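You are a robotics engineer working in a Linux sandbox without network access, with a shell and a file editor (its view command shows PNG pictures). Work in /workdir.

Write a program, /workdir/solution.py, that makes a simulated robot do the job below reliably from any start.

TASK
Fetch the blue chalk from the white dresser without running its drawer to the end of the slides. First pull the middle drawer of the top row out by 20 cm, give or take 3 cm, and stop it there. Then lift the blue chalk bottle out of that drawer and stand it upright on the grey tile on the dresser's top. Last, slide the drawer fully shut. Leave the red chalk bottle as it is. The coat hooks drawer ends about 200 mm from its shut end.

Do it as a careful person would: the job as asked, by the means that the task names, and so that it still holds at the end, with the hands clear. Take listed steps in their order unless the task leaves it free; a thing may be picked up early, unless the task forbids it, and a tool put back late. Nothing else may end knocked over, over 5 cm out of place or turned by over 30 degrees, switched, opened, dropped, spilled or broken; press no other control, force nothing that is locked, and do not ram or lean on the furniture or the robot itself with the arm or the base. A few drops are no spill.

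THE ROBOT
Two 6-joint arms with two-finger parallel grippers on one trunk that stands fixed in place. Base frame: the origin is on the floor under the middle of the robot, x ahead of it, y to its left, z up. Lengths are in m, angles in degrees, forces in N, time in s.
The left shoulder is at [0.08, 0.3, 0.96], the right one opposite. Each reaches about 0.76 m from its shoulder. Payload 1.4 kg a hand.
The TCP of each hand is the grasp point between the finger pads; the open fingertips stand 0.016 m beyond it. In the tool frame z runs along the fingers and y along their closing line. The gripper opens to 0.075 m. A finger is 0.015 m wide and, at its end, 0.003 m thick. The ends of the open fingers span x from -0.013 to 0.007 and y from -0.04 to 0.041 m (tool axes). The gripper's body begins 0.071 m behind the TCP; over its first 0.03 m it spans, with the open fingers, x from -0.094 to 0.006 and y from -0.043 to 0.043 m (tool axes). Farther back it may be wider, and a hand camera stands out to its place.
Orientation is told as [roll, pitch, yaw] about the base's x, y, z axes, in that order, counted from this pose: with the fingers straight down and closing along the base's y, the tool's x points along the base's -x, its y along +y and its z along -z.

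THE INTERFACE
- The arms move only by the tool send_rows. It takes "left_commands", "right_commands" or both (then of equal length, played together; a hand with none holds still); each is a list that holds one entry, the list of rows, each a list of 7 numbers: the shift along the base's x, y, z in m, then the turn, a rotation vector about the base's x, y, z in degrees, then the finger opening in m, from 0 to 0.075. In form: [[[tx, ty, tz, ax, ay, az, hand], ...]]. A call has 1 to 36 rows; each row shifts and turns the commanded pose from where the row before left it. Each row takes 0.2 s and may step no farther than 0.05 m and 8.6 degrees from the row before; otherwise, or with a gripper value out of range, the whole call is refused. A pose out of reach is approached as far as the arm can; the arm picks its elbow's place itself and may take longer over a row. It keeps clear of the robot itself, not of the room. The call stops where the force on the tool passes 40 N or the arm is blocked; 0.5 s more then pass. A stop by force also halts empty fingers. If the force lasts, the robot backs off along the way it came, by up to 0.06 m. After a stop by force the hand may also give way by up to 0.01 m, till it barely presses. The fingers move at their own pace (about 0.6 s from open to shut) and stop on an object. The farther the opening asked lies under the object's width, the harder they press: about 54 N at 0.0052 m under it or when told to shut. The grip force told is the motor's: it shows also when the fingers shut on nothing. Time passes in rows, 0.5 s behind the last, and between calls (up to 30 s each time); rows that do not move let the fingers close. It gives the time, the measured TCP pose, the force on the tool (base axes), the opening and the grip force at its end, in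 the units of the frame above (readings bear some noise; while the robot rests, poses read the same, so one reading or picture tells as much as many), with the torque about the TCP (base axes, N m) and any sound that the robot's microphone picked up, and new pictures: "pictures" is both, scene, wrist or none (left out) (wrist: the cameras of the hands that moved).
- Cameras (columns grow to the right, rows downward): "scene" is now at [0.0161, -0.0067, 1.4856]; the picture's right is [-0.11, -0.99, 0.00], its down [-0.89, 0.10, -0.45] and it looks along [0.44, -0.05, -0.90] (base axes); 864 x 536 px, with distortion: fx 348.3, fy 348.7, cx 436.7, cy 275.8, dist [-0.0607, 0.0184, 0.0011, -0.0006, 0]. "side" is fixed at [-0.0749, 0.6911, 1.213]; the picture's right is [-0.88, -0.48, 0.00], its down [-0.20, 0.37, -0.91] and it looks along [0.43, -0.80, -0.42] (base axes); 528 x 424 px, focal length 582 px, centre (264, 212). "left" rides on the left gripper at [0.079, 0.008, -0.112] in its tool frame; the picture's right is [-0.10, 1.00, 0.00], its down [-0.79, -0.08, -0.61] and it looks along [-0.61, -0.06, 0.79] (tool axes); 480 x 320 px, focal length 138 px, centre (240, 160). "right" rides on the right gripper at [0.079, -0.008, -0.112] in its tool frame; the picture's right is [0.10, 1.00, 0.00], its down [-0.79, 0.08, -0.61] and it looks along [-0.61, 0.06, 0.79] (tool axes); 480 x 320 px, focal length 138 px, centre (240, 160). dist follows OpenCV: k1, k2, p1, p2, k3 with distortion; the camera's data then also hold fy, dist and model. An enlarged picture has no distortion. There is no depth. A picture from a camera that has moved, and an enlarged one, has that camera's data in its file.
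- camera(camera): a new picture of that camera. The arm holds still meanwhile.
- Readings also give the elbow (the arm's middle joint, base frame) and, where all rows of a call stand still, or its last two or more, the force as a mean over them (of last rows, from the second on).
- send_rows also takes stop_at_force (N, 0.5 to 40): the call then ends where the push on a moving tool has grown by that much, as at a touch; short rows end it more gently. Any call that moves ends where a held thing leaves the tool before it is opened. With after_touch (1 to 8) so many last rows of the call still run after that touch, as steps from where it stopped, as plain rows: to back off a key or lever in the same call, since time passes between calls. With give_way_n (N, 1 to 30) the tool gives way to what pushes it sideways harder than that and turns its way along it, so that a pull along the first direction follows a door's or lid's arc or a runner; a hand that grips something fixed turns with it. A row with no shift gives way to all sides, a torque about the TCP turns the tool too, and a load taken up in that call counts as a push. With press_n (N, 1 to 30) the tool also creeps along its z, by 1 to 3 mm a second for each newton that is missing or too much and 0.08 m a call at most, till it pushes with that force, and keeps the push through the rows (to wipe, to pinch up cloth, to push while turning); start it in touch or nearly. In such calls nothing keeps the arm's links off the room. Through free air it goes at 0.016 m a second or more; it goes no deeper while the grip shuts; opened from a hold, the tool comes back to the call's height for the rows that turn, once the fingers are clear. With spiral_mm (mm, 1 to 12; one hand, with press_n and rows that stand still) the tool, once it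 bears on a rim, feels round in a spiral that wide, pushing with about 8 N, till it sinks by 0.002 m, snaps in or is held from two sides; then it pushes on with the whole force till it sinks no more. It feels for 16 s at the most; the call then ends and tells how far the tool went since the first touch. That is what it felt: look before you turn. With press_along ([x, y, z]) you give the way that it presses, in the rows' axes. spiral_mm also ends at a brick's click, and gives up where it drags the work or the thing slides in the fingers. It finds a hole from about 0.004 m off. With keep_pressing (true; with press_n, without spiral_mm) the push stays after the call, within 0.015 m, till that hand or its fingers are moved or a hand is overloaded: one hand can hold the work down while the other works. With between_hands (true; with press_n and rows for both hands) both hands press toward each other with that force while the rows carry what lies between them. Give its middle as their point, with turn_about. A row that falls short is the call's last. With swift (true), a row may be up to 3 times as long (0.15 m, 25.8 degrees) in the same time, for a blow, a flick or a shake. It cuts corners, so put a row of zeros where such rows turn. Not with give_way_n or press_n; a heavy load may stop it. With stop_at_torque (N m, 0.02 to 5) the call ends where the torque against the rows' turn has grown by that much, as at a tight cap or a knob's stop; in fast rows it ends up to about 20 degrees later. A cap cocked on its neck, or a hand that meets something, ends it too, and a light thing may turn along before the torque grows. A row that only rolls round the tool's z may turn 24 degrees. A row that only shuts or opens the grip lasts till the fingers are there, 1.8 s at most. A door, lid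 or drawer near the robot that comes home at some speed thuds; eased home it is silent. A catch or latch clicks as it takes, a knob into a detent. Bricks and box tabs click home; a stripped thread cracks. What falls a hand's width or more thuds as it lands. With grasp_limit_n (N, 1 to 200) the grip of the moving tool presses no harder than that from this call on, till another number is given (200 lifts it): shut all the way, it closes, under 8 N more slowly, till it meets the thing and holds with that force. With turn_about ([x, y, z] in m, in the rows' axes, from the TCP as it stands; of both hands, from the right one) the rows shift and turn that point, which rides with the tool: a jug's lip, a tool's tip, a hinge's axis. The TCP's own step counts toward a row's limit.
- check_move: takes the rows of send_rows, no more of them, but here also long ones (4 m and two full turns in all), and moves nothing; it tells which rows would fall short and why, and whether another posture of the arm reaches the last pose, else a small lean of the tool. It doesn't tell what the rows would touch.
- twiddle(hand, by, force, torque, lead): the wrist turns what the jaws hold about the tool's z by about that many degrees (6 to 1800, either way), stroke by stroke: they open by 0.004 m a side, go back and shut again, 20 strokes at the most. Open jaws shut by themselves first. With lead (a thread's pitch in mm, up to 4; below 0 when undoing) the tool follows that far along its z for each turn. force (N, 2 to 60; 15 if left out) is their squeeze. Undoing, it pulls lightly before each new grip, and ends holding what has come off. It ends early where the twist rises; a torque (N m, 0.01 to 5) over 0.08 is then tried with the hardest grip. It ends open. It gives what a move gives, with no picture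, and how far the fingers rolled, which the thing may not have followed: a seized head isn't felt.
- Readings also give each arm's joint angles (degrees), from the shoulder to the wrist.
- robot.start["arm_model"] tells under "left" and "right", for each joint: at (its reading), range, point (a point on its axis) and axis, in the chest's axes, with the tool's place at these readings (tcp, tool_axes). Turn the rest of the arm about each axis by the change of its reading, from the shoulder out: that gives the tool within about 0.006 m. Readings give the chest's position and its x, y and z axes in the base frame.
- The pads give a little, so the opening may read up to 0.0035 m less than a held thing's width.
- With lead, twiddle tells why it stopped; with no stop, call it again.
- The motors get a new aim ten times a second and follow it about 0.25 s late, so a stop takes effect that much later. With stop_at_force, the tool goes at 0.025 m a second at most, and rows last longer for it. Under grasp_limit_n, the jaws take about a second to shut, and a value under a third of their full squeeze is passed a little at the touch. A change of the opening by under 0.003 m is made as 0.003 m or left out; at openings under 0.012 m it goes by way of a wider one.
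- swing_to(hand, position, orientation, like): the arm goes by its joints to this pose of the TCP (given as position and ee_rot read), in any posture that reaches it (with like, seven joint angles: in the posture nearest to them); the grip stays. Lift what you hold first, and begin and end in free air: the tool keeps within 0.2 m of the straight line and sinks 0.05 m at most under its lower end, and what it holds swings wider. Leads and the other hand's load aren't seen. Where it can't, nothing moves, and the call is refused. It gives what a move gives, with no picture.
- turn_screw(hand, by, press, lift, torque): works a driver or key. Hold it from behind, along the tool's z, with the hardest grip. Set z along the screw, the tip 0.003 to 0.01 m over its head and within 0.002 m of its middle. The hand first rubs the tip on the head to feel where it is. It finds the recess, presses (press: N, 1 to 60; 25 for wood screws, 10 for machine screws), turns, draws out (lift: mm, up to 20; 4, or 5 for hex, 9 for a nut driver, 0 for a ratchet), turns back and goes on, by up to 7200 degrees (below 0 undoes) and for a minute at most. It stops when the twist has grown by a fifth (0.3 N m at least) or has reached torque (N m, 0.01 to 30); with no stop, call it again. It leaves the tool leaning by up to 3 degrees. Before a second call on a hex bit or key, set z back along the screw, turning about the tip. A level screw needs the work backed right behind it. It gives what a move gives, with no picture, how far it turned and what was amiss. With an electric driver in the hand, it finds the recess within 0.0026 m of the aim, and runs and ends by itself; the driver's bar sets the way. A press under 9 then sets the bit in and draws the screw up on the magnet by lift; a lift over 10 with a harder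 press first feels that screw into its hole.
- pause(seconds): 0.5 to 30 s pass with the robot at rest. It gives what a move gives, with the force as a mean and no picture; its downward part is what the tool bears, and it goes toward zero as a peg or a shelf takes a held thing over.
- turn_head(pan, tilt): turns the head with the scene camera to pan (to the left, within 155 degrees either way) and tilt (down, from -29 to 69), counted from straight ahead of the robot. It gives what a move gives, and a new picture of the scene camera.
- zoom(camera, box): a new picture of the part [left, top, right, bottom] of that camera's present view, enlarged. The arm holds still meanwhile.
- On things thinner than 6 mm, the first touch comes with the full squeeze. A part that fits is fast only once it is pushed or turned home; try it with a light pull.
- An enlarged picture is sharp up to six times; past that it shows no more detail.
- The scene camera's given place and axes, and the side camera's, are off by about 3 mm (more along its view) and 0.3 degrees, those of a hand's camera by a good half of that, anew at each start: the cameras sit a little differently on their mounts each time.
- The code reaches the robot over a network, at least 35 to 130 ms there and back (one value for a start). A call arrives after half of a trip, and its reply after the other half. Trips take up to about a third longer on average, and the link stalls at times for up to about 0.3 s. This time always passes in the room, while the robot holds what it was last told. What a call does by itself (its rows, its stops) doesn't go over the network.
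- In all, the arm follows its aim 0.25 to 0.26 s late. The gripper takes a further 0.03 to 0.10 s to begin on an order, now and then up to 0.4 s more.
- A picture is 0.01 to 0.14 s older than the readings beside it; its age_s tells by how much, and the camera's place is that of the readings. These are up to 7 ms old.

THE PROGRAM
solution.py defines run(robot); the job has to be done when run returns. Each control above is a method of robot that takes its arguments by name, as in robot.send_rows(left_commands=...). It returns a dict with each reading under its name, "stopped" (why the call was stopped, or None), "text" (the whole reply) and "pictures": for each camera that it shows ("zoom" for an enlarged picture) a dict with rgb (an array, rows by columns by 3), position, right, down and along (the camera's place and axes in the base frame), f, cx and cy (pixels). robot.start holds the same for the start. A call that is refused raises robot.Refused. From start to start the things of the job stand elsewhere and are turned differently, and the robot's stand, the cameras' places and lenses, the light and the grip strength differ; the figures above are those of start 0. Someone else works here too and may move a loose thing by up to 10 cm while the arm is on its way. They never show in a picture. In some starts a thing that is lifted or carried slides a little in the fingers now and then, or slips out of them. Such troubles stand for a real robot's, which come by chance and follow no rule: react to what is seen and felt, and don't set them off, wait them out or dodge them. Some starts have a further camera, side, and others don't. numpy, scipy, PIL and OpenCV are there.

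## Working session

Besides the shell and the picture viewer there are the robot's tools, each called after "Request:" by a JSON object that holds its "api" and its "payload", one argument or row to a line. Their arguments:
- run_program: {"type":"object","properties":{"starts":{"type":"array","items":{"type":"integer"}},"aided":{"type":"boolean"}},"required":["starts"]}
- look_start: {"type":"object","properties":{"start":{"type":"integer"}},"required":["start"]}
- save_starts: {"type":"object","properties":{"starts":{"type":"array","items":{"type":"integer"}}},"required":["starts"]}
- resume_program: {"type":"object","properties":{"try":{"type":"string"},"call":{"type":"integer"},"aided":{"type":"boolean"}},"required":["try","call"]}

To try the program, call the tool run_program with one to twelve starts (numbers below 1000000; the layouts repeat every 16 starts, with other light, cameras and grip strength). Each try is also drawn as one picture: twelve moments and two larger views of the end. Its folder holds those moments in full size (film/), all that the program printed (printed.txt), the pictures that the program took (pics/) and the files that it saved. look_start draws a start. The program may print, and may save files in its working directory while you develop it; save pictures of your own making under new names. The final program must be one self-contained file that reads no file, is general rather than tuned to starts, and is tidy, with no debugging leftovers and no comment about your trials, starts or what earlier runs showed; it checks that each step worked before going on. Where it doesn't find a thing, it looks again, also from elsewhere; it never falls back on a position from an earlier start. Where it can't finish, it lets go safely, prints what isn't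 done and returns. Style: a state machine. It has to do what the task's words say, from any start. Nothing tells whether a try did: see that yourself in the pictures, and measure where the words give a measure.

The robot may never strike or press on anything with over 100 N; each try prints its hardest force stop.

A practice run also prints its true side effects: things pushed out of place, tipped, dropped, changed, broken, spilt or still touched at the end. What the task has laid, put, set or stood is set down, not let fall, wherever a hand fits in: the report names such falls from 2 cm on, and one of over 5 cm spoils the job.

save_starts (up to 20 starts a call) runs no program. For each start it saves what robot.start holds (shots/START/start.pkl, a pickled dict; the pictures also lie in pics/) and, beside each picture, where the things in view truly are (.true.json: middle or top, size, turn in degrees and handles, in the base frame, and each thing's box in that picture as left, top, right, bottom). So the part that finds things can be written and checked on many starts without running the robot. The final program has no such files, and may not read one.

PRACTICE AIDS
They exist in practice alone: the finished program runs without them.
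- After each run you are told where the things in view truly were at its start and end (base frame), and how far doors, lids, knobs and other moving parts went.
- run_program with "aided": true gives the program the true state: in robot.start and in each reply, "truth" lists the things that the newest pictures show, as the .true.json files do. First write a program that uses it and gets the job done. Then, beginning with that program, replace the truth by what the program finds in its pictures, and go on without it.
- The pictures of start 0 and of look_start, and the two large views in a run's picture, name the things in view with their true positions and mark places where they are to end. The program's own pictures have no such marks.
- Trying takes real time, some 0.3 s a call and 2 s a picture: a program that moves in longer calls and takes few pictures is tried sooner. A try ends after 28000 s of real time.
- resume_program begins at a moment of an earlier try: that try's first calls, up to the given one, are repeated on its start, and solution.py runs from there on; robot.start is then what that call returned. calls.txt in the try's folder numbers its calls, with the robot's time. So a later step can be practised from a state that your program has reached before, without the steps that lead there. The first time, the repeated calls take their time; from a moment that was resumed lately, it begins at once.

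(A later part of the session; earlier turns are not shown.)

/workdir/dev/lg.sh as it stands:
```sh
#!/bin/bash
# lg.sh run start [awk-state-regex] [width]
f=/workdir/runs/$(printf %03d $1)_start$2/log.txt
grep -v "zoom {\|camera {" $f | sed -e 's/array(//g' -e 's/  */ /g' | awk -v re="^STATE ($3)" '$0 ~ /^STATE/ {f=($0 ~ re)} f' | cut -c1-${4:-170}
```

Request:
{"api": "run_program", "payload": {
  "starts": [215,213]
}}

```text
start 215: the program ran to its end; ended at 238 s after 169 calls; force stops 0; side effects: none; picture: runs/028_start215/film.png
truly, at the start (base frame, m): coat hooks drawer middle [0.747, -0.05, 0.645], slid to 0.0 (shut 0.0, open 0.32); floor tile middle [0.683, 0.035, 0.844], turned 24.0 degrees; paint tin middle [0.711, 0.371, 0.901], turned -92.0 degrees; wall tile middle [0.696, -0.528, 0.85], turned -89.0 degrees; wall tile middle [0.696, -0.53, 0.864], turned -91.0 degrees; wood filler tub middle [0.71, 0.512, 0.882], turned -88.0 degrees; wall tile middle [0.696, -0.529, 0.843], turned -90.0 degrees; chalk bottle middle [0.77, -0.23, 0.92], turned -90.0 degrees; wall tile middle [0.696, -0.531, 0.857], turned -91.0 degrees; rosettes drawer middle [0.747, 0.386, 0.645], slid to 0.0 (shut 0.0, open 0.32); paint tin middle [0.834, 0.37, 0.901], turned -86.0 degrees
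truly, at the end (base frame, m): coat hooks drawer middle [0.747, -0.05, 0.645], slid to -0.0 (shut 0.0, open 0.32); chalk bottle middle [0.673, 0.04, 0.929], turned 6.0 degrees; floor tile middle [0.683, 0.035, 0.844], turned 24.0 degrees
truly, parts that move: coat hooks drawer slides from 0 (shut) to 320 (open) mm: 0 at the start, 0 to 214.1 on the way, -0 at the end; rosettes drawer slides from 0 (shut) to 320 (open) mm: 0 at the start, 0 to 0 on the way, 0 at the end; spare drawer slides from 0 (shut) to 320 (open) mm: 0 at the start, 0 to 0 on the way, 0 at the end
carry: the left arm was stopped: stopped in row 7 (left hand): the held thing left the tool; the commanded pose is now the measured one
Done: the blue chalk stands on the tile and the drawer is shut.

start 213: the program ran to its end; ended at 265 s after 186 calls; force stops 0; side effects: none; picture: runs/028_start213/film.png
truly, at the start (base frame, m): coat hooks drawer middle [0.697, 0.0, 0.645], slid to 0.0 (shut 0.0, open 0.32); floor tile middle [0.715, -0.122, 0.844], turned 163.0 degrees; paint tin middle [0.661, 0.421, 0.901], turned -92.0 degrees; wall tile middle [0.646, -0.478, 0.85], turned -89.0 degrees; wall tile middle [0.646, -0.48, 0.864], turned -91.0 degrees; wall tile middle [0.646, -0.481, 0.857], turned -91.0 degrees; wall tile middle [0.646, -0.479, 0.843], turned -90.0 degrees; chalk bottle middle [0.72, -0.362, 0.92], turned -90.0 degrees; wood filler tub middle [0.66, 0.562, 0.882], turned -88.0 degrees; wall tile middle [0.735, -0.481, 0.864], turned -89.0 degrees; wall tile middle [0.736, -0.478, 0.85], turned -87.0 degrees; wall tile middle [0.736, -0.482, 0.843], turned -94.0 degrees; paint tin middle [0.784, 0.42, 0.901], turned -86.0 degrees; rosettes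 drawer middle [0.697, 0.436, 0.645], slid to 0.0 (shut 0.0, open 0.32); bulbs drawer middle [0.697, -0.436, 0.645], slid to 0.0 (shut 0.0, open 0.32)
truly, at the end (base frame, m): coat hooks drawer middle [0.697, 0.0, 0.645], slid to -0.0 (shut 0.0, open 0.32); chalk bottle middle [0.718, -0.121, 0.929], turned 49.0 degrees; floor tile middle [0.715, -0.122, 0.844], turned 163.0 degrees; wall tile middle [0.646, -0.48, 0.864], turned -91.0 degrees; wall tile middle [0.646, -0.481, 0.857], turned -91.0 degrees; wall tile middle [0.646, -0.478, 0.85], turned -89.0 degrees; paint tin middle [0.661, 0.421, 0.901], turned -92.0 degrees; wall tile middle [0.646, -0.479, 0.843], turned -90.0 degrees; wood filler tub middle [0.66, 0.562, 0.882], turned -88.0 degrees
truly, parts that move: coat hooks drawer slides from 0 (shut) to 320 (open) mm: 0 at the start, 0 to 214.2 on the way, -0 at the end; rosettes drawer slides from 0 (shut) to 320 (open) mm: 0 at the start, 0 to 0 on the way, 0 at the end; bulbs drawer slides from 0 (shut) to 320 (open) mm: 0 at the start, 0 to 0 on the way, 0 at the end; spare drawer slides from 0 (shut) to 320 (open) mm: 0 at the start, 0 to 0 on the way, 0 at the end
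Done: the blue chalk stands on the tile and the drawer is shut.
```

```bash
cd /workdir; ls; wc -l src/*; dev/lg.sh 28 215 'grasp|carry|lift' 220 | head -80
```

```text
dev
pics
runs
shots
solution.py
src
start0
   89 src/00_head.py
  272 src/10_geom.py
  260 src/20_plan.py
  319 src/30_see.py
  200 src/40_body.py
  448 src/50_job.py
 1588 total
STATE grasp cpu3
 [47] t59.5 l n1 d[0. 0. 0.] a[0. 0. 0.] g0.069 -> [0.2389, 0.4542, 0.9609] [0.2, -9.5, 40.0] lag [ 1. -1. 0.] F [0.3, -0.5, -0.7] w 0.069 0.1 
 [48] t63.2 l n10 d[ 109. -164. -49.] a[ 7. -29. -51.] g0.069 -> [0.3495, 0.2922, 0.9154] [-0.7, -39.1, -11.0] lag [-1. -2. -3.] F [-1.2, 0.3, 1.6] w 0.069 0.0 
 [49] t66.2 l n11 d[ 104. -193. -58.] a[-20. -20. -56.] g0.069 -> [0.4515, 0.0998, 0.8541] [-4.4, -64.9, -65.7] lag [ 1. -3. 0.] F [-3.3, 1.0, 2.6] w 0.069 0.3 
 [50] t67.9 l n6 d[ 29. -79. -25.] a[ -1. -2. -19.] g0.069 -> [0.4835, 0.0206, 0.8336] [1.1, -66.4, -89.8] lag [-2. -3. -4.] F [-5.0, 0.7, 1.3] w 0.069 0.1 
 SEE match_bottle (B[ 0.4584 -0.0836 0.593 ][0. 0. 1.], B[ 0.4554 -0.0827 0.6026][0.009 0.011 1. ])
 ERR [([6.1, 0.8, 6.5]), [-0.2, 0.6, 0.5]))]
 [52] t69.7 l n5 d[ -1. -49. -37.] a[ -1. 1. -11.] g0.069 -> [0.4821, -0.0297, 0.7958] [-1.7, -67.3, -98.4] lag [-2. -1. -4.] F [-5.5, 0.9, 1.7] w 0.069 0.0 
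 SEE match_bottle (B[ 0.4584 -0.0836 0.593 ][0. 0. 1.], B[ 0.4594 -0.082 0.5943][-0.003 -0.001 1. ])
 ERR [([6.9, 0.6, 8.4]), [-0.1, 0.5, 0.4]))]
 [54] t71.6 l n6 d[-13. -4. -42.] a[ 0. -0. -2.] g0.069 -> [0.4722, -0.0352, 0.7576] [0.3, -67.0, -103.0] lag [-5. 0. -8.] F [-0.1, 1.6, 3.4] w 0.069 0.0 
 SEE match_bottle (B[ 0.4584 -0.0836 0.593 ][0. 0. 1.], B[ 0.4581 -0.0835 0.5919][-0. -0.003 1. ])
 ERR [([6.3, 0.8, 7.5]), [-0.2, 0.3, 0.4]))]
 [56] t73.0 l n3 d[-4. 1. -5.] a[0. 0. 0.] g0.069 -> [0.4685, -0.034, 0.7519] [-1.2, -67.0, -101.5] lag [-5. -0. -7.] F [0.7, 1.1, 1.8] w 0.069 0.1 
 [57] t74.7 l n6 d[ -4. -20. -16.] a[ 0. -0. 0.] g0.069 -> [0.4592, -0.0532, 0.7347] [-2.7, -67.3, -100.4] lag [-0. -0. -6.] F [-4.0, 2.8, 3.4] w 0.069 0.0 
 [58] t75.9 l n3 d[ 4. -4. -2.] a[ 0. -1. 0.] g0.069 -> [0.4647, -0.0567, 0.7329] [-0.5, -66.9, -102.0] lag [-1. -1. -6.] F [-6.6, 3.0, 2.9] w 0.069 0.1 
 SEE match_bottle (B[ 0.4584 -0.0836 0.593 ][0. 0. 1.], B[ 0.4574 -0.0847 0.5913][ 0.003 -0.003 1. ])
 ERR [([5.4, 1. , 5.4]), [-0.2, 0.2, 0.6]))]
 [60] t77.7 l n5 d[ -5. -14. -12.] a[ 0. 0. -0.] g0.069 -> [0.4607, -0.0714, 0.7226] [-1.2, -66.6, -101.4] lag [-2. -0. -8.] F [-2.1, 0.6, 3.1] w 0.069 0.1 
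 [61] t79.0 l n4 d[ -3. -9. -10.] a[-0. 0. 0.] g0.069 -> [0.4566, -0.0791, 0.7102] [-2.5, -66.5, -100.2] lag [-1. -2. -6.] F [-4.0, 3.2, 3.1] w 0.069 0.0 
 [62] t81.1 l n1 d[0. 0. 0.] a[0. 0. 0.] g0.000 -> [0.4584, -0.0811, 0.7103] [-2.0, -66.6, -100.7] lag [-2. 0. -6.] F [-3.6, 1.9, 2.5] w 0.0502 31.8 
 [63] t82.7 l n5 d[ 7. -4. 14.] a[-1. -2. 0.] g0.000 -> [0.4588, -0.0811, 0.7112] [-1.8, -66.6, -100.7] lag [ 4. -4. 7.] F [1.0, 0.1, -1.8] w 0.0502 31.9 
 [64] t84.0 l n4 d[ 4. -2. 8.] a[-1. -1. -0.] g0.000 -> [0.459, -0.0814, 0.7117] [-1.6, -66.6, -100.9] lag [ 8. -6. 15.] F [2.2, -1.2, -4.8] w 0.0502 31.9 
 [65] t85.2 l n3 d[ 3. -2. 6.] a[-0. -1. -0.] g0.000 -> [0.4609, -0.0812, 0.7127] [-0.7, -66.1, -101.4] lag [ 9. -7. 20.] F [6.0, -2.5, -8.9] w 0.0502 32.0 
 [66] t86.3 l n3 d[ 2. -1. 5.] a[-0. -1. -0.] g0.000 -> [0.4607, -0.0809, 0.7129] [-1.1, -66.0, -100.9] lag [11. -9. 25.] F [2.0, -1.0, -5.8] w 0.0502 31.7 
 [67] t87.6 l n3 d[ 2. -1. 5.] a[-0. -1. 0.] g0.000 -> [0.4655, -0.0817, 0.7178] [1.5, -65.9, -102.9] lag [ 9. -10. 25.] F [2.5, -1.5, -7.9] w 0.0502 31.4 
 END grasp opening 0.2126 bottle None held B[ 0.1011 -0. 0.0437][-0.916 -0.003 -0.4 ] hold H left [ 0.458 -0.084 0.705] az-102 t67 way50 T[0.6788 0.0309 0.849 ] err [([5.4, 1. , 5.4]), [-0.2, 0.2, 0.6]))]
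STATE carry cpu7
 [68] t89.4 l n4 d[ 0. -0. 12.] a[-0. 3. 3.] g0.000 -> [0.4656, -0.0835, 0.7302] [-4.7, -66.5, -94.7] lag [ 9. -8. 24.] F [0.0, 0.7, -4.6] w 0.0502 31.9 
 [69] t91.9 l n7 d[26. 19. 72.] a[-0. 1. 12.] g0.000 -> [0.496, -0.0758, 0.8112] [-2.0, -68.6, -87.5] lag [ 5. 3. 16.] F [-6.4, 2.2, 1.3] w 0.0042 0.2 stopped in row 7 (left hand): the held thing left the tool; the comma
 [70] t93.5 l n5 d[ 9. -8. 24.] a[-2. -3. -0.] g0.000 -> [0.5022, -0.0812, 0.8228] [2.9, -69.7, -92.1] lag [ 3. -3. 13.] F [0.4, -0.7, -3.7] w 0.0 30.0 
TROUBLE carry the left arm was stopped: stopped in row 7 (left hand): the held thing left the tool; the commanded pose is now the measured one
STATE grasp cpu9
 [80] t110.6 l n11 d[ 124. -201. -66.] a[ 3. -25. -57.] g0.069 -> [0.3726, 0.2562, 0.9029] [-3.7, -36.0, -15.1] lag [ 1. -4. -3.] F [-1.5, 2.3, 1.5] w 0.0692 0.0 
 [81] t113.2 l n10 d[ 103. -181. -64.] a[ -9. -16. -51.] g0.069 -> [0.4772, 0.0755, 0.8404] [1.2, -53.6, -70.2] lag [-1. -4. -4.] F [-7.0, 1.7, 0.9] w 0.0692 0.0 
 [82] t114.5 l n4 d[ 11. -35. -18.] a[-0. 1. -8.] g0.069 -> [0.4884, 0.0412, 0.8229] [-0.4, -53.7, -76.7] lag [-1. -4. -5.] F [-4.0, 1.2, 0.9] w 0.0692 0.0 
 SEE match_bottle (B[ 0.4752 -0.0819 0.593 ][ 0. -0. 1.], B[ 0.4723 -0.0853 0.6016][-0.003 0.021 1. ])
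 ERR [([3.8, 1.9, 4.8]), [-0.6, 1.2, -0.3]))]
 [84] t116.3 l n5 d[ 1. -54. -35.] a[ -1. -0. -11.] g0.069 -> [0.4878, -0.012, 0.7883] [-0.5, -54.3, -87.5] lag [ 1. -5. -5.] F [-4.3, 2.5, 1.0] w 0.0692 0.1 
 SEE match_bottle (B[ 0.4752 -0.0819 0.593 ][ 0. -0. 1.], B[ 0.4755 -0.0813 0.595 ][0.001 0.012 1. ])
 ERR [([3.1, 0.9, 7.8]), [-0.9, 1.9, -0.4]))]
 [86] t118.5 l n7 d[-11. -18. -34.] a[-1. -0. -3.] g0.069 -> [0.4812, -0.032, 0.758] [0.9, -55.9, -92.2] lag [-4. -3. -9.] F [2.0, -0.8, 1.5] w 0.0692 0.0 
 [87] t119.8 l n4 d[-7. 0. -7.] a[1. 1. 1.] g0.069 -> [0.4733, -0.0326, 0.75] [-0.2, -55.8, -91.2] lag [-3. -2. -8.] F [-1.2, 1.9, 1.8] w 0.0692 0.0 
 SEE match_bottle (B[ 0.4752 -0.0819 0.593 ][ 0. -0. 1.], B[ 0.4746 -0.0821 0.5934][-0.005 0.002 1. ])
 ERR [([3.3, 2. , 8.1]), [-1.1, 2. , -1. ]))]
 [89] t121.8 l n6 d[ 0. -22. -18.] a[ 0. -0. -0.] g0.069 -> [0.4707, -0.0521, 0.7301] [-1.3, -55.2, -90.5] lag [-0. -4. -7.] F [-4.1, 2.2, 1.4] w 0.0692 0.2 
 SEE match_bottle (B[ 0.4752 -0.0819 0.593 ][ 0. -0. 1.], B[ 0.4752 -0.0829 0.5927][-0.002 0.001 1. ])
 ERR [([3.5, 2.2, 7.2]), [-1.1, 2.1, -1.1]))]
 [91] t123.1 l n3 d[ 2. -3. 1.] a[-0. -1. 0.] g0.069 -> [0.4739, -0.0564, 0.7321] [0.7, -55.6, -91.9] lag [-1. -2. -7.] F [-3.2, 2.7, 2.4] w 0.0692 0.1 
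 [92] t124.8 l n6 d[ -1. -22. -20.] a[ 0. 0. -0.] g0.069 -> [0.4716, -0.0774, 0.711] [0.2, -55.6, -91.9] lag [ 0. -3. -6.] F [-3.4, 2.9, 2.7] w 0.0692 0.0 
 [93] t126.9 l n1 d[0. 0. 0.] a[0. 0. 0.] g0.000 -> [0.4751, -0.0793, 0.7128] [1.5, -56.0, -93.0] lag [-3. -1. -8.] F [-1.3, 1.6, 1.3] w 0.05 32.1 
 [94] t128.4 l n5 d[ 7. -4. 14.] a[-1. -2. -0.] g0.000 -> [0.4758, -0.0799, 0.7139] [1.5, -56.0, -92.8] lag [ 3. -5. 5.] F [0.8, -0.6, -2.3] w 0.05 31.7 
 [95] t129.8 l n4 d[ 4. -2. 8.] a[-1. -1. -0.] g0.000 -> [0.4758, -0.0804, 0.7144] [1.9, -55.9, -93.1] lag [ 7. -7. 12.] F [5.1, -3.7, -6.6] w 0.05 32.6 
 [96] t131.0 l n3 d[ 3. -2. 6.] a[-0. -1. 0.] g0.000 -> [0.4765, -0.0799, 0.7144] [2.1, -55.7, -93.1] lag [ 9. -9. 18.] F [6.0, -2.7, -6.1] w 0.05 32.2 
 [97] t132.1 l n3 d[ 2. -2. 5.] a[-0. -1. 0.] g0.000 -> [0.4765, -0.0795, 0.7154] [1.9, -55.6, -92.7] lag [ 11. -11. 22.] F [5.9, -2.4, -6.1] w 0.05 32.2 
 [98] t133.3 l n3 d[ 2. -2. 5.] a[-0. -1. 0.] g0.000 -> [0.4778, -0.0799, 0.7181] [2.4, -55.7, -93.2] lag [ 12. -12. 25.] F [5.0, -3.1, -8.1] w 0.05 32.4 
 END grasp opening 0.2125 bottle None held B[ 0.0921 -0.0032 0.0653][-0.808 0.01 -0.589] hold H left [ 0.475 -0.082 0.705] az-90 t53 way50 T[0.6788 0.0309 0.849 ] err [([3.5, 2.2, 7.2]), [-1.1, 2.1, -1.1]))]
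STATE carry cpu13
 [99] t135.1 l n4 d[ 0. 0. 12.] a[-0. 0. 0.] g0.000 -> [0.481, -0.0816, 0.7332] [3.5, -55.8, -94.0] lag [ 9. -10. 21.] F [7.4, -4.8, -7.8] w 0.05 32.4 
 [100] t137.1 l n7 d[14. 20. 60.] a[-0. 1. 8.] g0.000 -> [0.4929, -0.0649, 0.79] [2.1, -55.5, -85.5] lag [12. -7. 24.] F [5.8, -5.2, -6.6] w 0.05 31.7 
 [101] t139.4 l n9 d[ 33. 69. 181.] a[-2. 2. 35.] g0.000 -> [0.528, 0.0019, 0.9646] [0.1, -55.3, -48.7] lag [ 9. -5. 31.] F [-0.4, -1.4, -5.0] w 0.0496 29.3 
 [102] t141.4 l n7 d[116. 45. 44.] a[-2. 0. 23.] g0.000 -> [0.6444, 0.0452, 1.0243] [-0.8, -57.4, -24.7] lag [ 8. -3. 15.] F [-11.7, 4.9, -5.3] w 0.0496 29.9 
 END carry opening 0.2125 bottle None held B[ 0.0921 -0.0032 0.0653][-0.808 0.01 -0.589] hold H left [0.662 0.042 0.962] az-24 t54 way58 T[0.6788 0.0309 0.849 ] err [([3.5, 2.2, 7.2]), [-1.1, 2.1, -1.1]))]
```

```bash
cd /workdir; cat src/50_job.py
```

```text
# --------------------------------------------------------------------------- the job

class Job:
    """The state machine. Each state does one step, checks it and returns the next state."""

    def __init__(self, robot):
        self.setbacks = (Trouble, robot.Refused, ValueError)  # the last comes from a fit that has no solution
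        self.hands = [Hand(robot, name) for name in ("left", "right")]
        self.eyes = Eyes(robot, self.hands)
        self.room = self.planner = None
        self.ahead = 0.0  # the head's pan toward the dresser
        self.bottle = None  # where it was last seen or stood
        self.held = None  # the bottle in the tool's frame, while it is carried
        self.hold = None  # the grip that a hand is at, or is about to reach
        self.way_in = None  # the path to that grip, till the fingers have it
        self.source = None  # the grip that the bottle was taken with
        self.mark = OPEN_WISHED  # how far the drawer is to stand out
        self.drag = MOST_DRAG  # the force that it takes to slide the drawer
        self.by_edge = False  # whether the drawer is taken by its front's edge
        self.failed_holds = []
        self.opened = self.delivered = self.shut = False
        self.visits = Counter()

    def run(self):
        state = self.find_dresser
        while state:
            self.visits[state] += 1
            if self.visits[state] > MOST_VISITS:
                print(f"Too many attempts at: {state.__name__}.")
                return self.give_up()
            try:
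                state = state()
            except self.setbacks as trouble:
                print(f"{state.__name__}: {trouble}")
                state = self.recover

    # ---- states: the dresser and its drawer

    def find_dresser(self):
        """Find the dresser, draw the arms aside and measure where the shut handle is."""
        for hand in self.hands:
            p, axes = hand.read()
            hand.glide(hand.arm.base + 0.25 * unit((p - hand.arm.base) * [1, 1, 0]), axes, 0.03)
        self.room = find_dresser(self.eyes.scene)
        for pan in (0, 35, -35, 70, -70):
            self.room = self.room or find_dresser(self.eyes.look(pan))
        if not self.room:
            raise Trouble("no dresser in sight")
        for hand in self.hands:
            self.park(hand)
        self.ahead = bearing(self.room.origin)
        self.room = find_dresser(self.eyes.look(self.ahead)) or self.room
        self.room.origin = self.see_handle() * [1, 1, 0]
        return self.grip_drawer

    def grip_drawer(self):
        """Take the handle; or the front's upper edge, where the robot's plate leaves little room at the handle."""
        room = self.room
        hands = self.nearest_first()
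        if self.delivered:
            self.by_edge = room.opening > HALF_SHUT + 0.02 and self.handle_hold(hands[0])[1] < 0.02
        else:
            self.by_edge = room.opening > HALF_SHUT - 0.02
        holds = [self.edge_hold(hand) if self.by_edge else self.handle_hold(hand)[0] for hand in hands]
        hold, path = self.approach(holds, np.c_[room.bar(), np.full(9, BAR_RADIUS)])
        hand = hold.hand
        self.home_in(hold, path, self.sight_handle, (0.12, STANDOFF, 0.03))
        hand.set_grip(0.0, grasp_limit_n=200)
        if abs(hand.width() - (FRONT_INSIDE - FRONT if self.by_edge else 2 * BAR_RADIUS)) > 0.006:
            raise Trouble("the fingers missed the drawer")
        self.way_in, self.failed_holds = None, []
        return self.push_shut if self.delivered and not self.by_edge else self.slide

    def slide(self):
        """Slide the drawer to its mark, or as far as the robot's plate lets the hand go."""
        hand, room = self.hold.hand, self.room
        mark = HALF_SHUT if self.delivered else self.mark
        tilts = np.arange(0, -26, -2.0) if self.by_edge else np.arange(35, 10, -2.0)
        zero = room.opening + hand.read()[0] @ room.inward
        for _ in range(12):
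            before, force = room.opening, abs(hand.force() @ room.inward)
            room.opening = zero - (hand.read()[0] + ARM_STRETCH * hand.force()) @ room.inward
            moved = abs(room.opening - before) > 0.01
            stuck = not moved and force > self.drag + STUCK_FORCE
            if moved or stuck:
                self.drag = force
            if stuck or abs(mark - room.opening) < 0.002 or hand.width() < BAR_RADIUS:
                break
            aim = hand.aim[0] - room.inward * np.clip(mark - room.opening, -0.04, 0.04)
            axes = next((axes for axes in self.off_plate(hand, aim, tilts) if hand.can_aim(aim, axes)), None)
            if axes is None or not hand.glide(aim, axes, 0.008):
                break
        return self.leave_drawer

    def push_shut(self):
        """Slide the drawer in, ease it home and press till it gives no further."""
        hand, room = self.hold.hand, self.room
        zero, pressed, tries = room.opening + hand.read()[0] @ room.inward, 0.0, self.visits[self.push_shut]
        for _ in range(40):
            before = room.opening
            stride = np.clip(room.opening - 0.015, 0.005, 0.04)
            axes = next(iter(self.off_plate(hand, hand.read()[0], np.arange(45, 10, -2.0))), self.hold.axes)
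            if not hand.glide(hand.aim[0] + room.inward * stride, axes, 0.008 if stride > 0.01 else 0.001):
                break
            room.opening = zero - hand.read()[0] @ room.inward
            pressed = pressed + stride if before - room.opening < 0.45 * stride and room.opening < 0.03 else 0.0
            firm = np.linalg.norm(hand.force()) > FIRM_PUSH + 4 * tries
            if pressed > (0.009 if firm else 0.004 + 0.01 * tries):
                break
        room.opening = max(room.opening, 0.0)
        return self.leave_drawer

    def leave_drawer(self):
        """Stop pulling or pushing, then let go."""
        hand = self.hold.hand
        self.hold = self.edge_hold(hand) if self.by_edge else self.handle_hold(hand)[0]
        hand.glide(hand.read()[0], self.hold.axes @ hand.error[1].T, 0.008)
        self.back_out()
        return self.check_drawer

    def check_drawer(self):
        """Measure how far the drawer stands out, and take it again if that is wrong."""
        room = self.room
        room.opening = (room.origin - self.see_handle()) @ room.inward
        self.shut = room.opening < SHUT_WITHIN * np.clip(self.visits[self.push_shut], 1, 3)
        if self.delivered:
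            return self.survey if self.shut else self.grip_drawer
        least = self.mark - 0.013 if self.visits[self.slide] < 3 and not self.opened else OPEN_LEAST
        if not least <= room.opening <= OPEN_MOST:
            return self.grip_drawer
        self.opened = True
        return self.survey

    # ---- states: the bottle

    def survey(self):
        """Look for the bottle, the tile and what stands near; decide what is left to do."""
        room = self.room
        bottle = tile = None
        for aside in GLANCES:
            if not (bottle and tile):
                self.eyes.look(self.ahead + aside)
                bottle = bottle or self.see_bottle()
                tile = tile or self.see_tile(bottle)
        self.bottle, room.tile = bottle, tile
        if tile is None or (bottle is None and self.shut):
            raise Trouble("the tile or the bottle is not in sight")
        if bottle is None or not (bottle.upright() or bottle.foot[2] > TOP_UNDER):
            self.delivered = False
            return self.search_drawer
        wanted = BOTTLE_RADIUS if self.visits[self.set_down] < 3 else BOTTLE_RADIUS / 2
        self.delivered = bottle.upright() and bottle.foot[2] > TOP_UNDER and tile.margin(bottle.foot) > wanted
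        if self.delivered:
            return self.finish if self.shut else self.grip_drawer
        return self.grasp

    def search_drawer(self):
        """Look into the drawer from above with a hand's camera, which takes its bearings from the handle."""
        room = self.room
        hand = self.nearest_first()[self.visits[self.search_drawer] % 3 == 0]
        axes = bar_jaws(room.yaw, 20.0, hand.side)
        self.travel(hand, room.world([0.02 - room.opening, 0.03 * hand.side, TOP_Z + 0.06]), axes)
        motion = self.sight_handle(hand)
        if motion:
            hand.correct(*undone(motion))
        self.travel(hand, room.world([0.15 - room.opening, 0.03 * hand.side, TOP_Z + 0.06]), axes)
        view = self.eyes.close_up(room.inside(FLOOR_Z), 0.02, hand)
        self.bottle = view and find_bottle(view, room, FLOOR_Z)
        self.park(hand)
        if self.bottle is None:
            raise Trouble("the blue bottle is not in sight")
        return self.grasp

    def grasp(self):
        """Take the bottle; if no grip reaches it, first pull the drawer a little farther, within its range."""
        room, bottle = self.room, self.bottle
        self.planner = Planner(self.hands, room)
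        holds = self.planner.grasps(bottle)
        if not holds and bottle.foot[2] < TOP_UNDER and room.opening < OPEN_MOST - 0.01:
            self.mark = min(room.opening + 0.01, OPEN_MOST - 0.004)
            return self.grip_drawer
        hold, path = self.approach(holds, bottle.spheres())
        hand = hold.hand
        self.home_in(hold, path, self.sight_bottle, (0.18, 0.11, STANDOFF, 0.03))
        hand.set_grip(0.0, grasp_limit_n=BOTTLE_SQUEEZE)
        if abs(hand.width() - 2 * BOTTLE_RADIUS) > 0.007:
            raise Trouble("the fingers missed the bottle")
        self.held, self.source = bottle.in_tool(*hand.pose()), hold
        self.bottle, self.way_in, self.failed_holds = None, None, []
        hand.take_up()
        return self.carry

    def carry(self):
        """Take the bottle to just above the best place for it."""
        hand, held = self.hold.hand, self.held
        checker = self.checker(hand, load=held.spheres())
        p, axes = hand.pose()
        lifted = checker.roomier(p + 0.004 * UP, axes)
        for hold in self.planner.places(hand, held)[:12] + [self.source]:
            path = checker.route(lifted, checker.over(hold))
            if path:
                break
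        else:
            raise Trouble("no way to a place for the bottle")
        hand.settle(*lifted, 0.005)
        hand.track(path)
        self.hold = hold
        return self.line_up

    def line_up(self):
        """Before the bottle goes down, see how it sits in the fingers and whether the tile is still there."""
        hand, room, held = self.hold.hand, self.room, self.held
        spot = held.in_base(self.hold.p, self.hold.axes).foot
        self.see_held()
        if spot[2] > FLOOR_Z + 0.1:
            self.eyes.look(self.ahead)
            tile = self.see_tile(self.held.in_base(*hand.pose()))
            if tile and np.linalg.norm(tile.middle - room.tile.middle) > 0.02:
                room.tile = tile
                self.planner = Planner(self.hands, room)
                return self.carry
            expected = self.held.in_base(*hand.pose())
            view = self.eyes.close_up(expected.body(), 0.035)
            motion = view and match_bottle(view, expected, expected.foot, PLACE_DOUBT)
            if motion:
                hand.correct(*motion)
        axes = turned(self.hold.axes, least_turn(self.hold.axes @ self.held.axis, UP))
        self.hold = self.hold._replace(p=spot - axes @ self.held.foot, axes=axes)
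        return self.set_down

    def set_down(self):
        """Lower the bottle till it bears, let go and back out."""
        hand, p, axes = self.hold[:3]
        hand.settle(*self.checker(hand).over(self.hold), 0.004)
        hand.steer(p[None] + 0.018 * UP, axes[None], 0.006)
        hand.steer(p[None] + 0.012 * UP, axes[None], 0.006)
        if not hand.touch_down(0.05):
            raise Trouble("the bottle found no footing")
        hand.correct(UP * (p + axes @ self.held.foot - self.held.in_base(*hand.pose()).foot), np.eye(3))
        self.note_release()
        self.back_out()
        return self.survey

    # ---- states: the end

    def recover(self):
        """After trouble: go on carrying a bottle that is still held; else clear the way and look again."""
        if self.room is None or self.visits[self.grip_drawer] == 0:
            return self.find_dresser
        if self.held:
            if self.hold.hand.width() > BOTTLE_RADIUS:
                return self.carry
            self.note_release()
        if self.hold:
            self.failed_holds.append(self.hold)
            self.back_out()
        for hand in self.hands:
            self.park(hand)
        return self.check_drawer

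    def finish(self):
        print("Done: the blue chalk stands on the tile and the drawer is shut.")

    def give_up(self):
        """Stand a held bottle on what lies below it, let go, and tell what is left to do."""
        try:
            if self.held and (self.hold.hand.width() < BOTTLE_RADIUS or self.hold.hand.touch_down(0.35)):
                self.note_release()
            if self.hold and not self.held:
                self.back_out()
        except self.setbacks as trouble:
            print(f"give_up: {trouble}")
        steps = [("pull the drawer out by 20 cm", self.opened), ("stand the blue chalk on the tile", self.delivered),
                 ("shut the drawer", self.delivered and self.shut), ("check the result", False)]
        print("Not done: " + "; ".join(step for step, done in steps if not done) + ".")

    # ---- looking

    def see_handle(self):
        """The middle of the drawer's handle, from a close view of the head's camera."""
        room = self.room
        for aside in GLANCES:
            rough = rough_opening(self.eyes.look(self.ahead + aside), room)
            opening = room.opening if rough is None else rough
            view, middle = self.eyes.close_up(room.bar(opening), 0.06), room.handle(opening)
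            motion = view and match_handle(view, room, opening, middle, [0.03, 0.03] + [1e-4] * 4)
            if motion:
                return motion[0] + motion[1] @ middle
        raise Trouble("the handle is not in sight")

    def see_tile(self, bottle):
        covers = [hand.spheres() for hand in self.hands] + ([bottle.spheres()] if bottle else [])
        return survey_top(self.eyes.scene, self.room, np.vstack(covers) + [0, 0, 0, 0.02])

    def see_bottle(self):
        """The bottle, from close views of the places where it may be; None if the head doesn't see it."""
        room, scene = self.room, self.eyes.scene
        places = [(FLOOR_Z, room.inside(FRONT_TOP), 0.01)] * (not self.shut)
        places += [(TOP_Z, scene.at_height(scene.rays([patch.mean(axis=0)]), TOP_Z + 0.06), 0.13)
                   for patch in blue_over(scene, room, TOP_Z)[:4]]
        if self.bottle and self.bottle.foot[2] > FLOOR_Z + 0.1:
            places.insert(0, (TOP_Z, self.bottle.body(), 0.08))
        for floor, points, margin in places:
            view = self.eyes.close_up(points, margin)
            bottle = view and find_bottle(view, room, floor)
            if bottle and floor == TOP_Z and room.tile and room.tile.margin(bottle.foot) > 0:
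                return find_bottle(view, room, TILE_Z) or bottle
            if bottle:
                return bottle
        return None

    def sight_handle(self, hand):
        """The motion that takes the handle to where it seems to be for a hand's camera; or None."""
        view = self.eyes.close_up(self.room.bar(), 0.035, hand)
        return view and match_handle(view, self.room, self.room.opening, hand.wrist(), HAND_DOUBT)

    def sight_bottle(self, hand):
        """The motion that takes the bottle to where it seems to be for a hand's camera; or None."""
        view = self.eyes.close_up(self.bottle.body(), 0.035, hand)
        return view and match_bottle(view, self.bottle, hand.wrist(), HAND_DOUBT)

    def see_held(self):
        """Measure how far the bottle has slid between the pads, and whether it has clearly turned there."""
        hand, held = self.hold.hand, self.held
        p, axes = hand.pose()
        view = self.eyes.close_up(held.in_base(p, axes).body(), 0.02, hand)
        if view:
            view.position, view.axes = (view.position - p) @ axes, view.axes @ axes
        motion = view and match_bottle(view, held, np.zeros(3), SEAT_DOUBT)
        if motion:
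            seen = held.in_base(*motion)
            slid = Bottle(held.at((seen.foot - held.foot) @ held.axis), held.axis)
            self.held = slid if seen.axis @ held.axis > np.cos(CLEAR_TURN) else seen

    # ---- moving

    def nearest_first(self):
        """The hands, by their distance from the drawer."""
        handle = self.room.handle(self.room.opening)
        return sorted(self.hands, key=lambda hand: np.linalg.norm(hand.arm.base - handle) + 0.01 * hand.side)

    def checker(self, hand, things=None, load=None):
        others = [other.spheres() for other in self.hands if other is not hand] + ([] if things is None else [things])
        return Checker(hand.arm, self.room, hand.grip if load is None else hand.width(), np.vstack(others), load)

    def off_plate(self, hand, p, tilts):
        """The tool's axes on the drawer, for those tilts that keep hand and wrist off the robot's plate."""
        axes = bar_jaws(self.room.yaw, tilts, hand.side) @ hand.error[1].T
        _, centres, radii = self.checker(hand).spheres(p, axes)
        return axes[(box_distance(*np.moveaxis(centres, -1, 0), *PLATE_BOX) - radii).min(axis=1) > 0.004]

    def handle_hold(self, hand):
        """The hold on the handle that has most room between plate and drawer; and that room."""
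        room = self.room
        bar, tilts = room.handle(room.opening), np.arange(35, 9, -1.0)
        axes, ways = bar_jaws(room.yaw, tilts, hand.side), -leaning(room.yaw, tilts - 6)
        on_way = bar + np.multiply.outer(np.linspace(0, STANDOFF, 5), ways)
        checker = Checker(hand.arm, room, AROUND_BAR)
        checker.balls = checker.balls[checker.balls[:, 2] < -0.03]  # the fingertips have the same room at any tilt
        gap = checker.margins(on_way, np.repeat([axes], 5, axis=0))[1].min(axis=0)
        best = np.argmax(np.minimum(gap, 0.03))
        return Hold(hand, bar + 0.002 * axes[best, :, 2], axes[best], ways[best], AROUND_BAR), gap[best]

    def edge_hold(self, hand):
        room = self.room
        p = room.world([(FRONT + FRONT_INSIDE) / 2 - room.opening, 0, FRONT_TOP - 0.022])
        return Hold(hand, p, bar_jaws(room.yaw, 0.0, hand.side), UP, AROUND_BOTTLE)

    def approach(self, holds, thing):
        """A hold and the path to it, past the thing's spheres: the first with room enough, else the roomiest."""
        tried, found = list(self.failed_holds), []
        for hold in holds:
            hand, before = hold.hand, (hold.p + STANDOFF * hold.way, hold.axes)
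            if any(alike(hold, other) for other in tried) or hand.arm.solve(hold.p, hold.axes)[0] < 0:
                continue
            tried.append(hold)
            if hand.grip != hold.opening:
                hand.set_grip(hold.opening)
            route = self.checker(hand, thing).route(hand.pose(), before)
            last = self.checker(hand).straight(before, (hold.p, hold.axes))
            if route:
                found.append((hold, Path(*(np.concatenate(parts) for parts in zip(route, last)))))
                if route.gap.min() > min(ROOM_ENOUGH, last.gap.min() - 0.003):
                    return found[-1]
            if len(tried) > len(self.failed_holds) + 5:
                break
        if not found:
            self.failed_holds = []
            raise Trouble("no clear way for the hand")
        return max(found, key=lambda entry: entry[1].gap.min())

    def home_in(self, hold, path, sight, distances):
        """Follow a path to a hold; at these distances from it, sight tells where the thing shows."""
        hand, run, at = hold.hand, path_run(path.p, path.axes), 0
        self.hold, self.way_in = hold, path
        for distance in distances:
            stop = np.searchsorted(run, run[-1] - distance - 1e-4)
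            hand.track(path, at, stop)
            at, motion = stop, sight(hand)
            if motion is None and distance == STANDOFF:
                raise Trouble("the thing is not where it was")
            if motion:
                shift, turn = undone(motion)
                if np.linalg.norm(shift + turn @ hand.pose()[0] - hand.read()[0]) > MOST_OFF:
                    raise Trouble("the thing has been moved")
                hand.correct(shift, turn)
            hand.settle(path.p[at], path.axes[at], 0.002 + 0.03 * distance)
        hand.track(path, at)
        hand.settle(hold.p, hold.axes, 0.003)

    def note_release(self):
        """The bottle is no longer carried; expect it on what lies below."""
        self.bottle, self.held = Bottle(self.room.below(self.held.in_base(*self.hold.hand.pose()).foot), UP), None

    def back_out(self):
        """Open the fingers, leave the hold the way that it was reached, and park."""
        (hand, p, _, way, opening), path = self.hold, self.way_in
        self.hold = self.way_in = None
        hand.set_grip(opening)
        if path:
            reached = 1 + np.argmin(np.linalg.norm(path.p[1:] - hand.pose()[0], axis=1))
            hand.track(Path(*(part[reached::-1] for part in path)))
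        elif np.linalg.norm(hand.pose()[0] - p) < STANDOFF:
            hand.draw_back(STANDOFF * way)
        self.park(hand)

    def travel(self, hand, p, axes):
        """Take an empty hand through free air to a pose."""
        things = [np.c_[self.room.bar(), np.full(9, BAR_RADIUS)]] + ([self.bottle.spheres()] if self.bottle else [])
        checker = self.checker(hand, np.vstack(things))
        path = checker.route(checker.roomier(*hand.pose()), (p, axes))
        if path is None:
            raise Trouble(f"no clear way for the {hand.name} hand")
        hand.track(path)

    def park(self, hand):
        """Put the hand beside the robot, where it hides nothing."""
        azimuth = hand.side * np.clip(hand.side * self.room.yaw + 40, 25, 100)
        p = hand.arm.base + 0.24 * level(azimuth)
        if np.linalg.norm(hand.pose()[0] - p) > 0.04:
            self.travel(hand, p, level_jaws(azimuth, 10.0))
        hand.start_afresh()


def run(robot):
    Job(robot).run()
```

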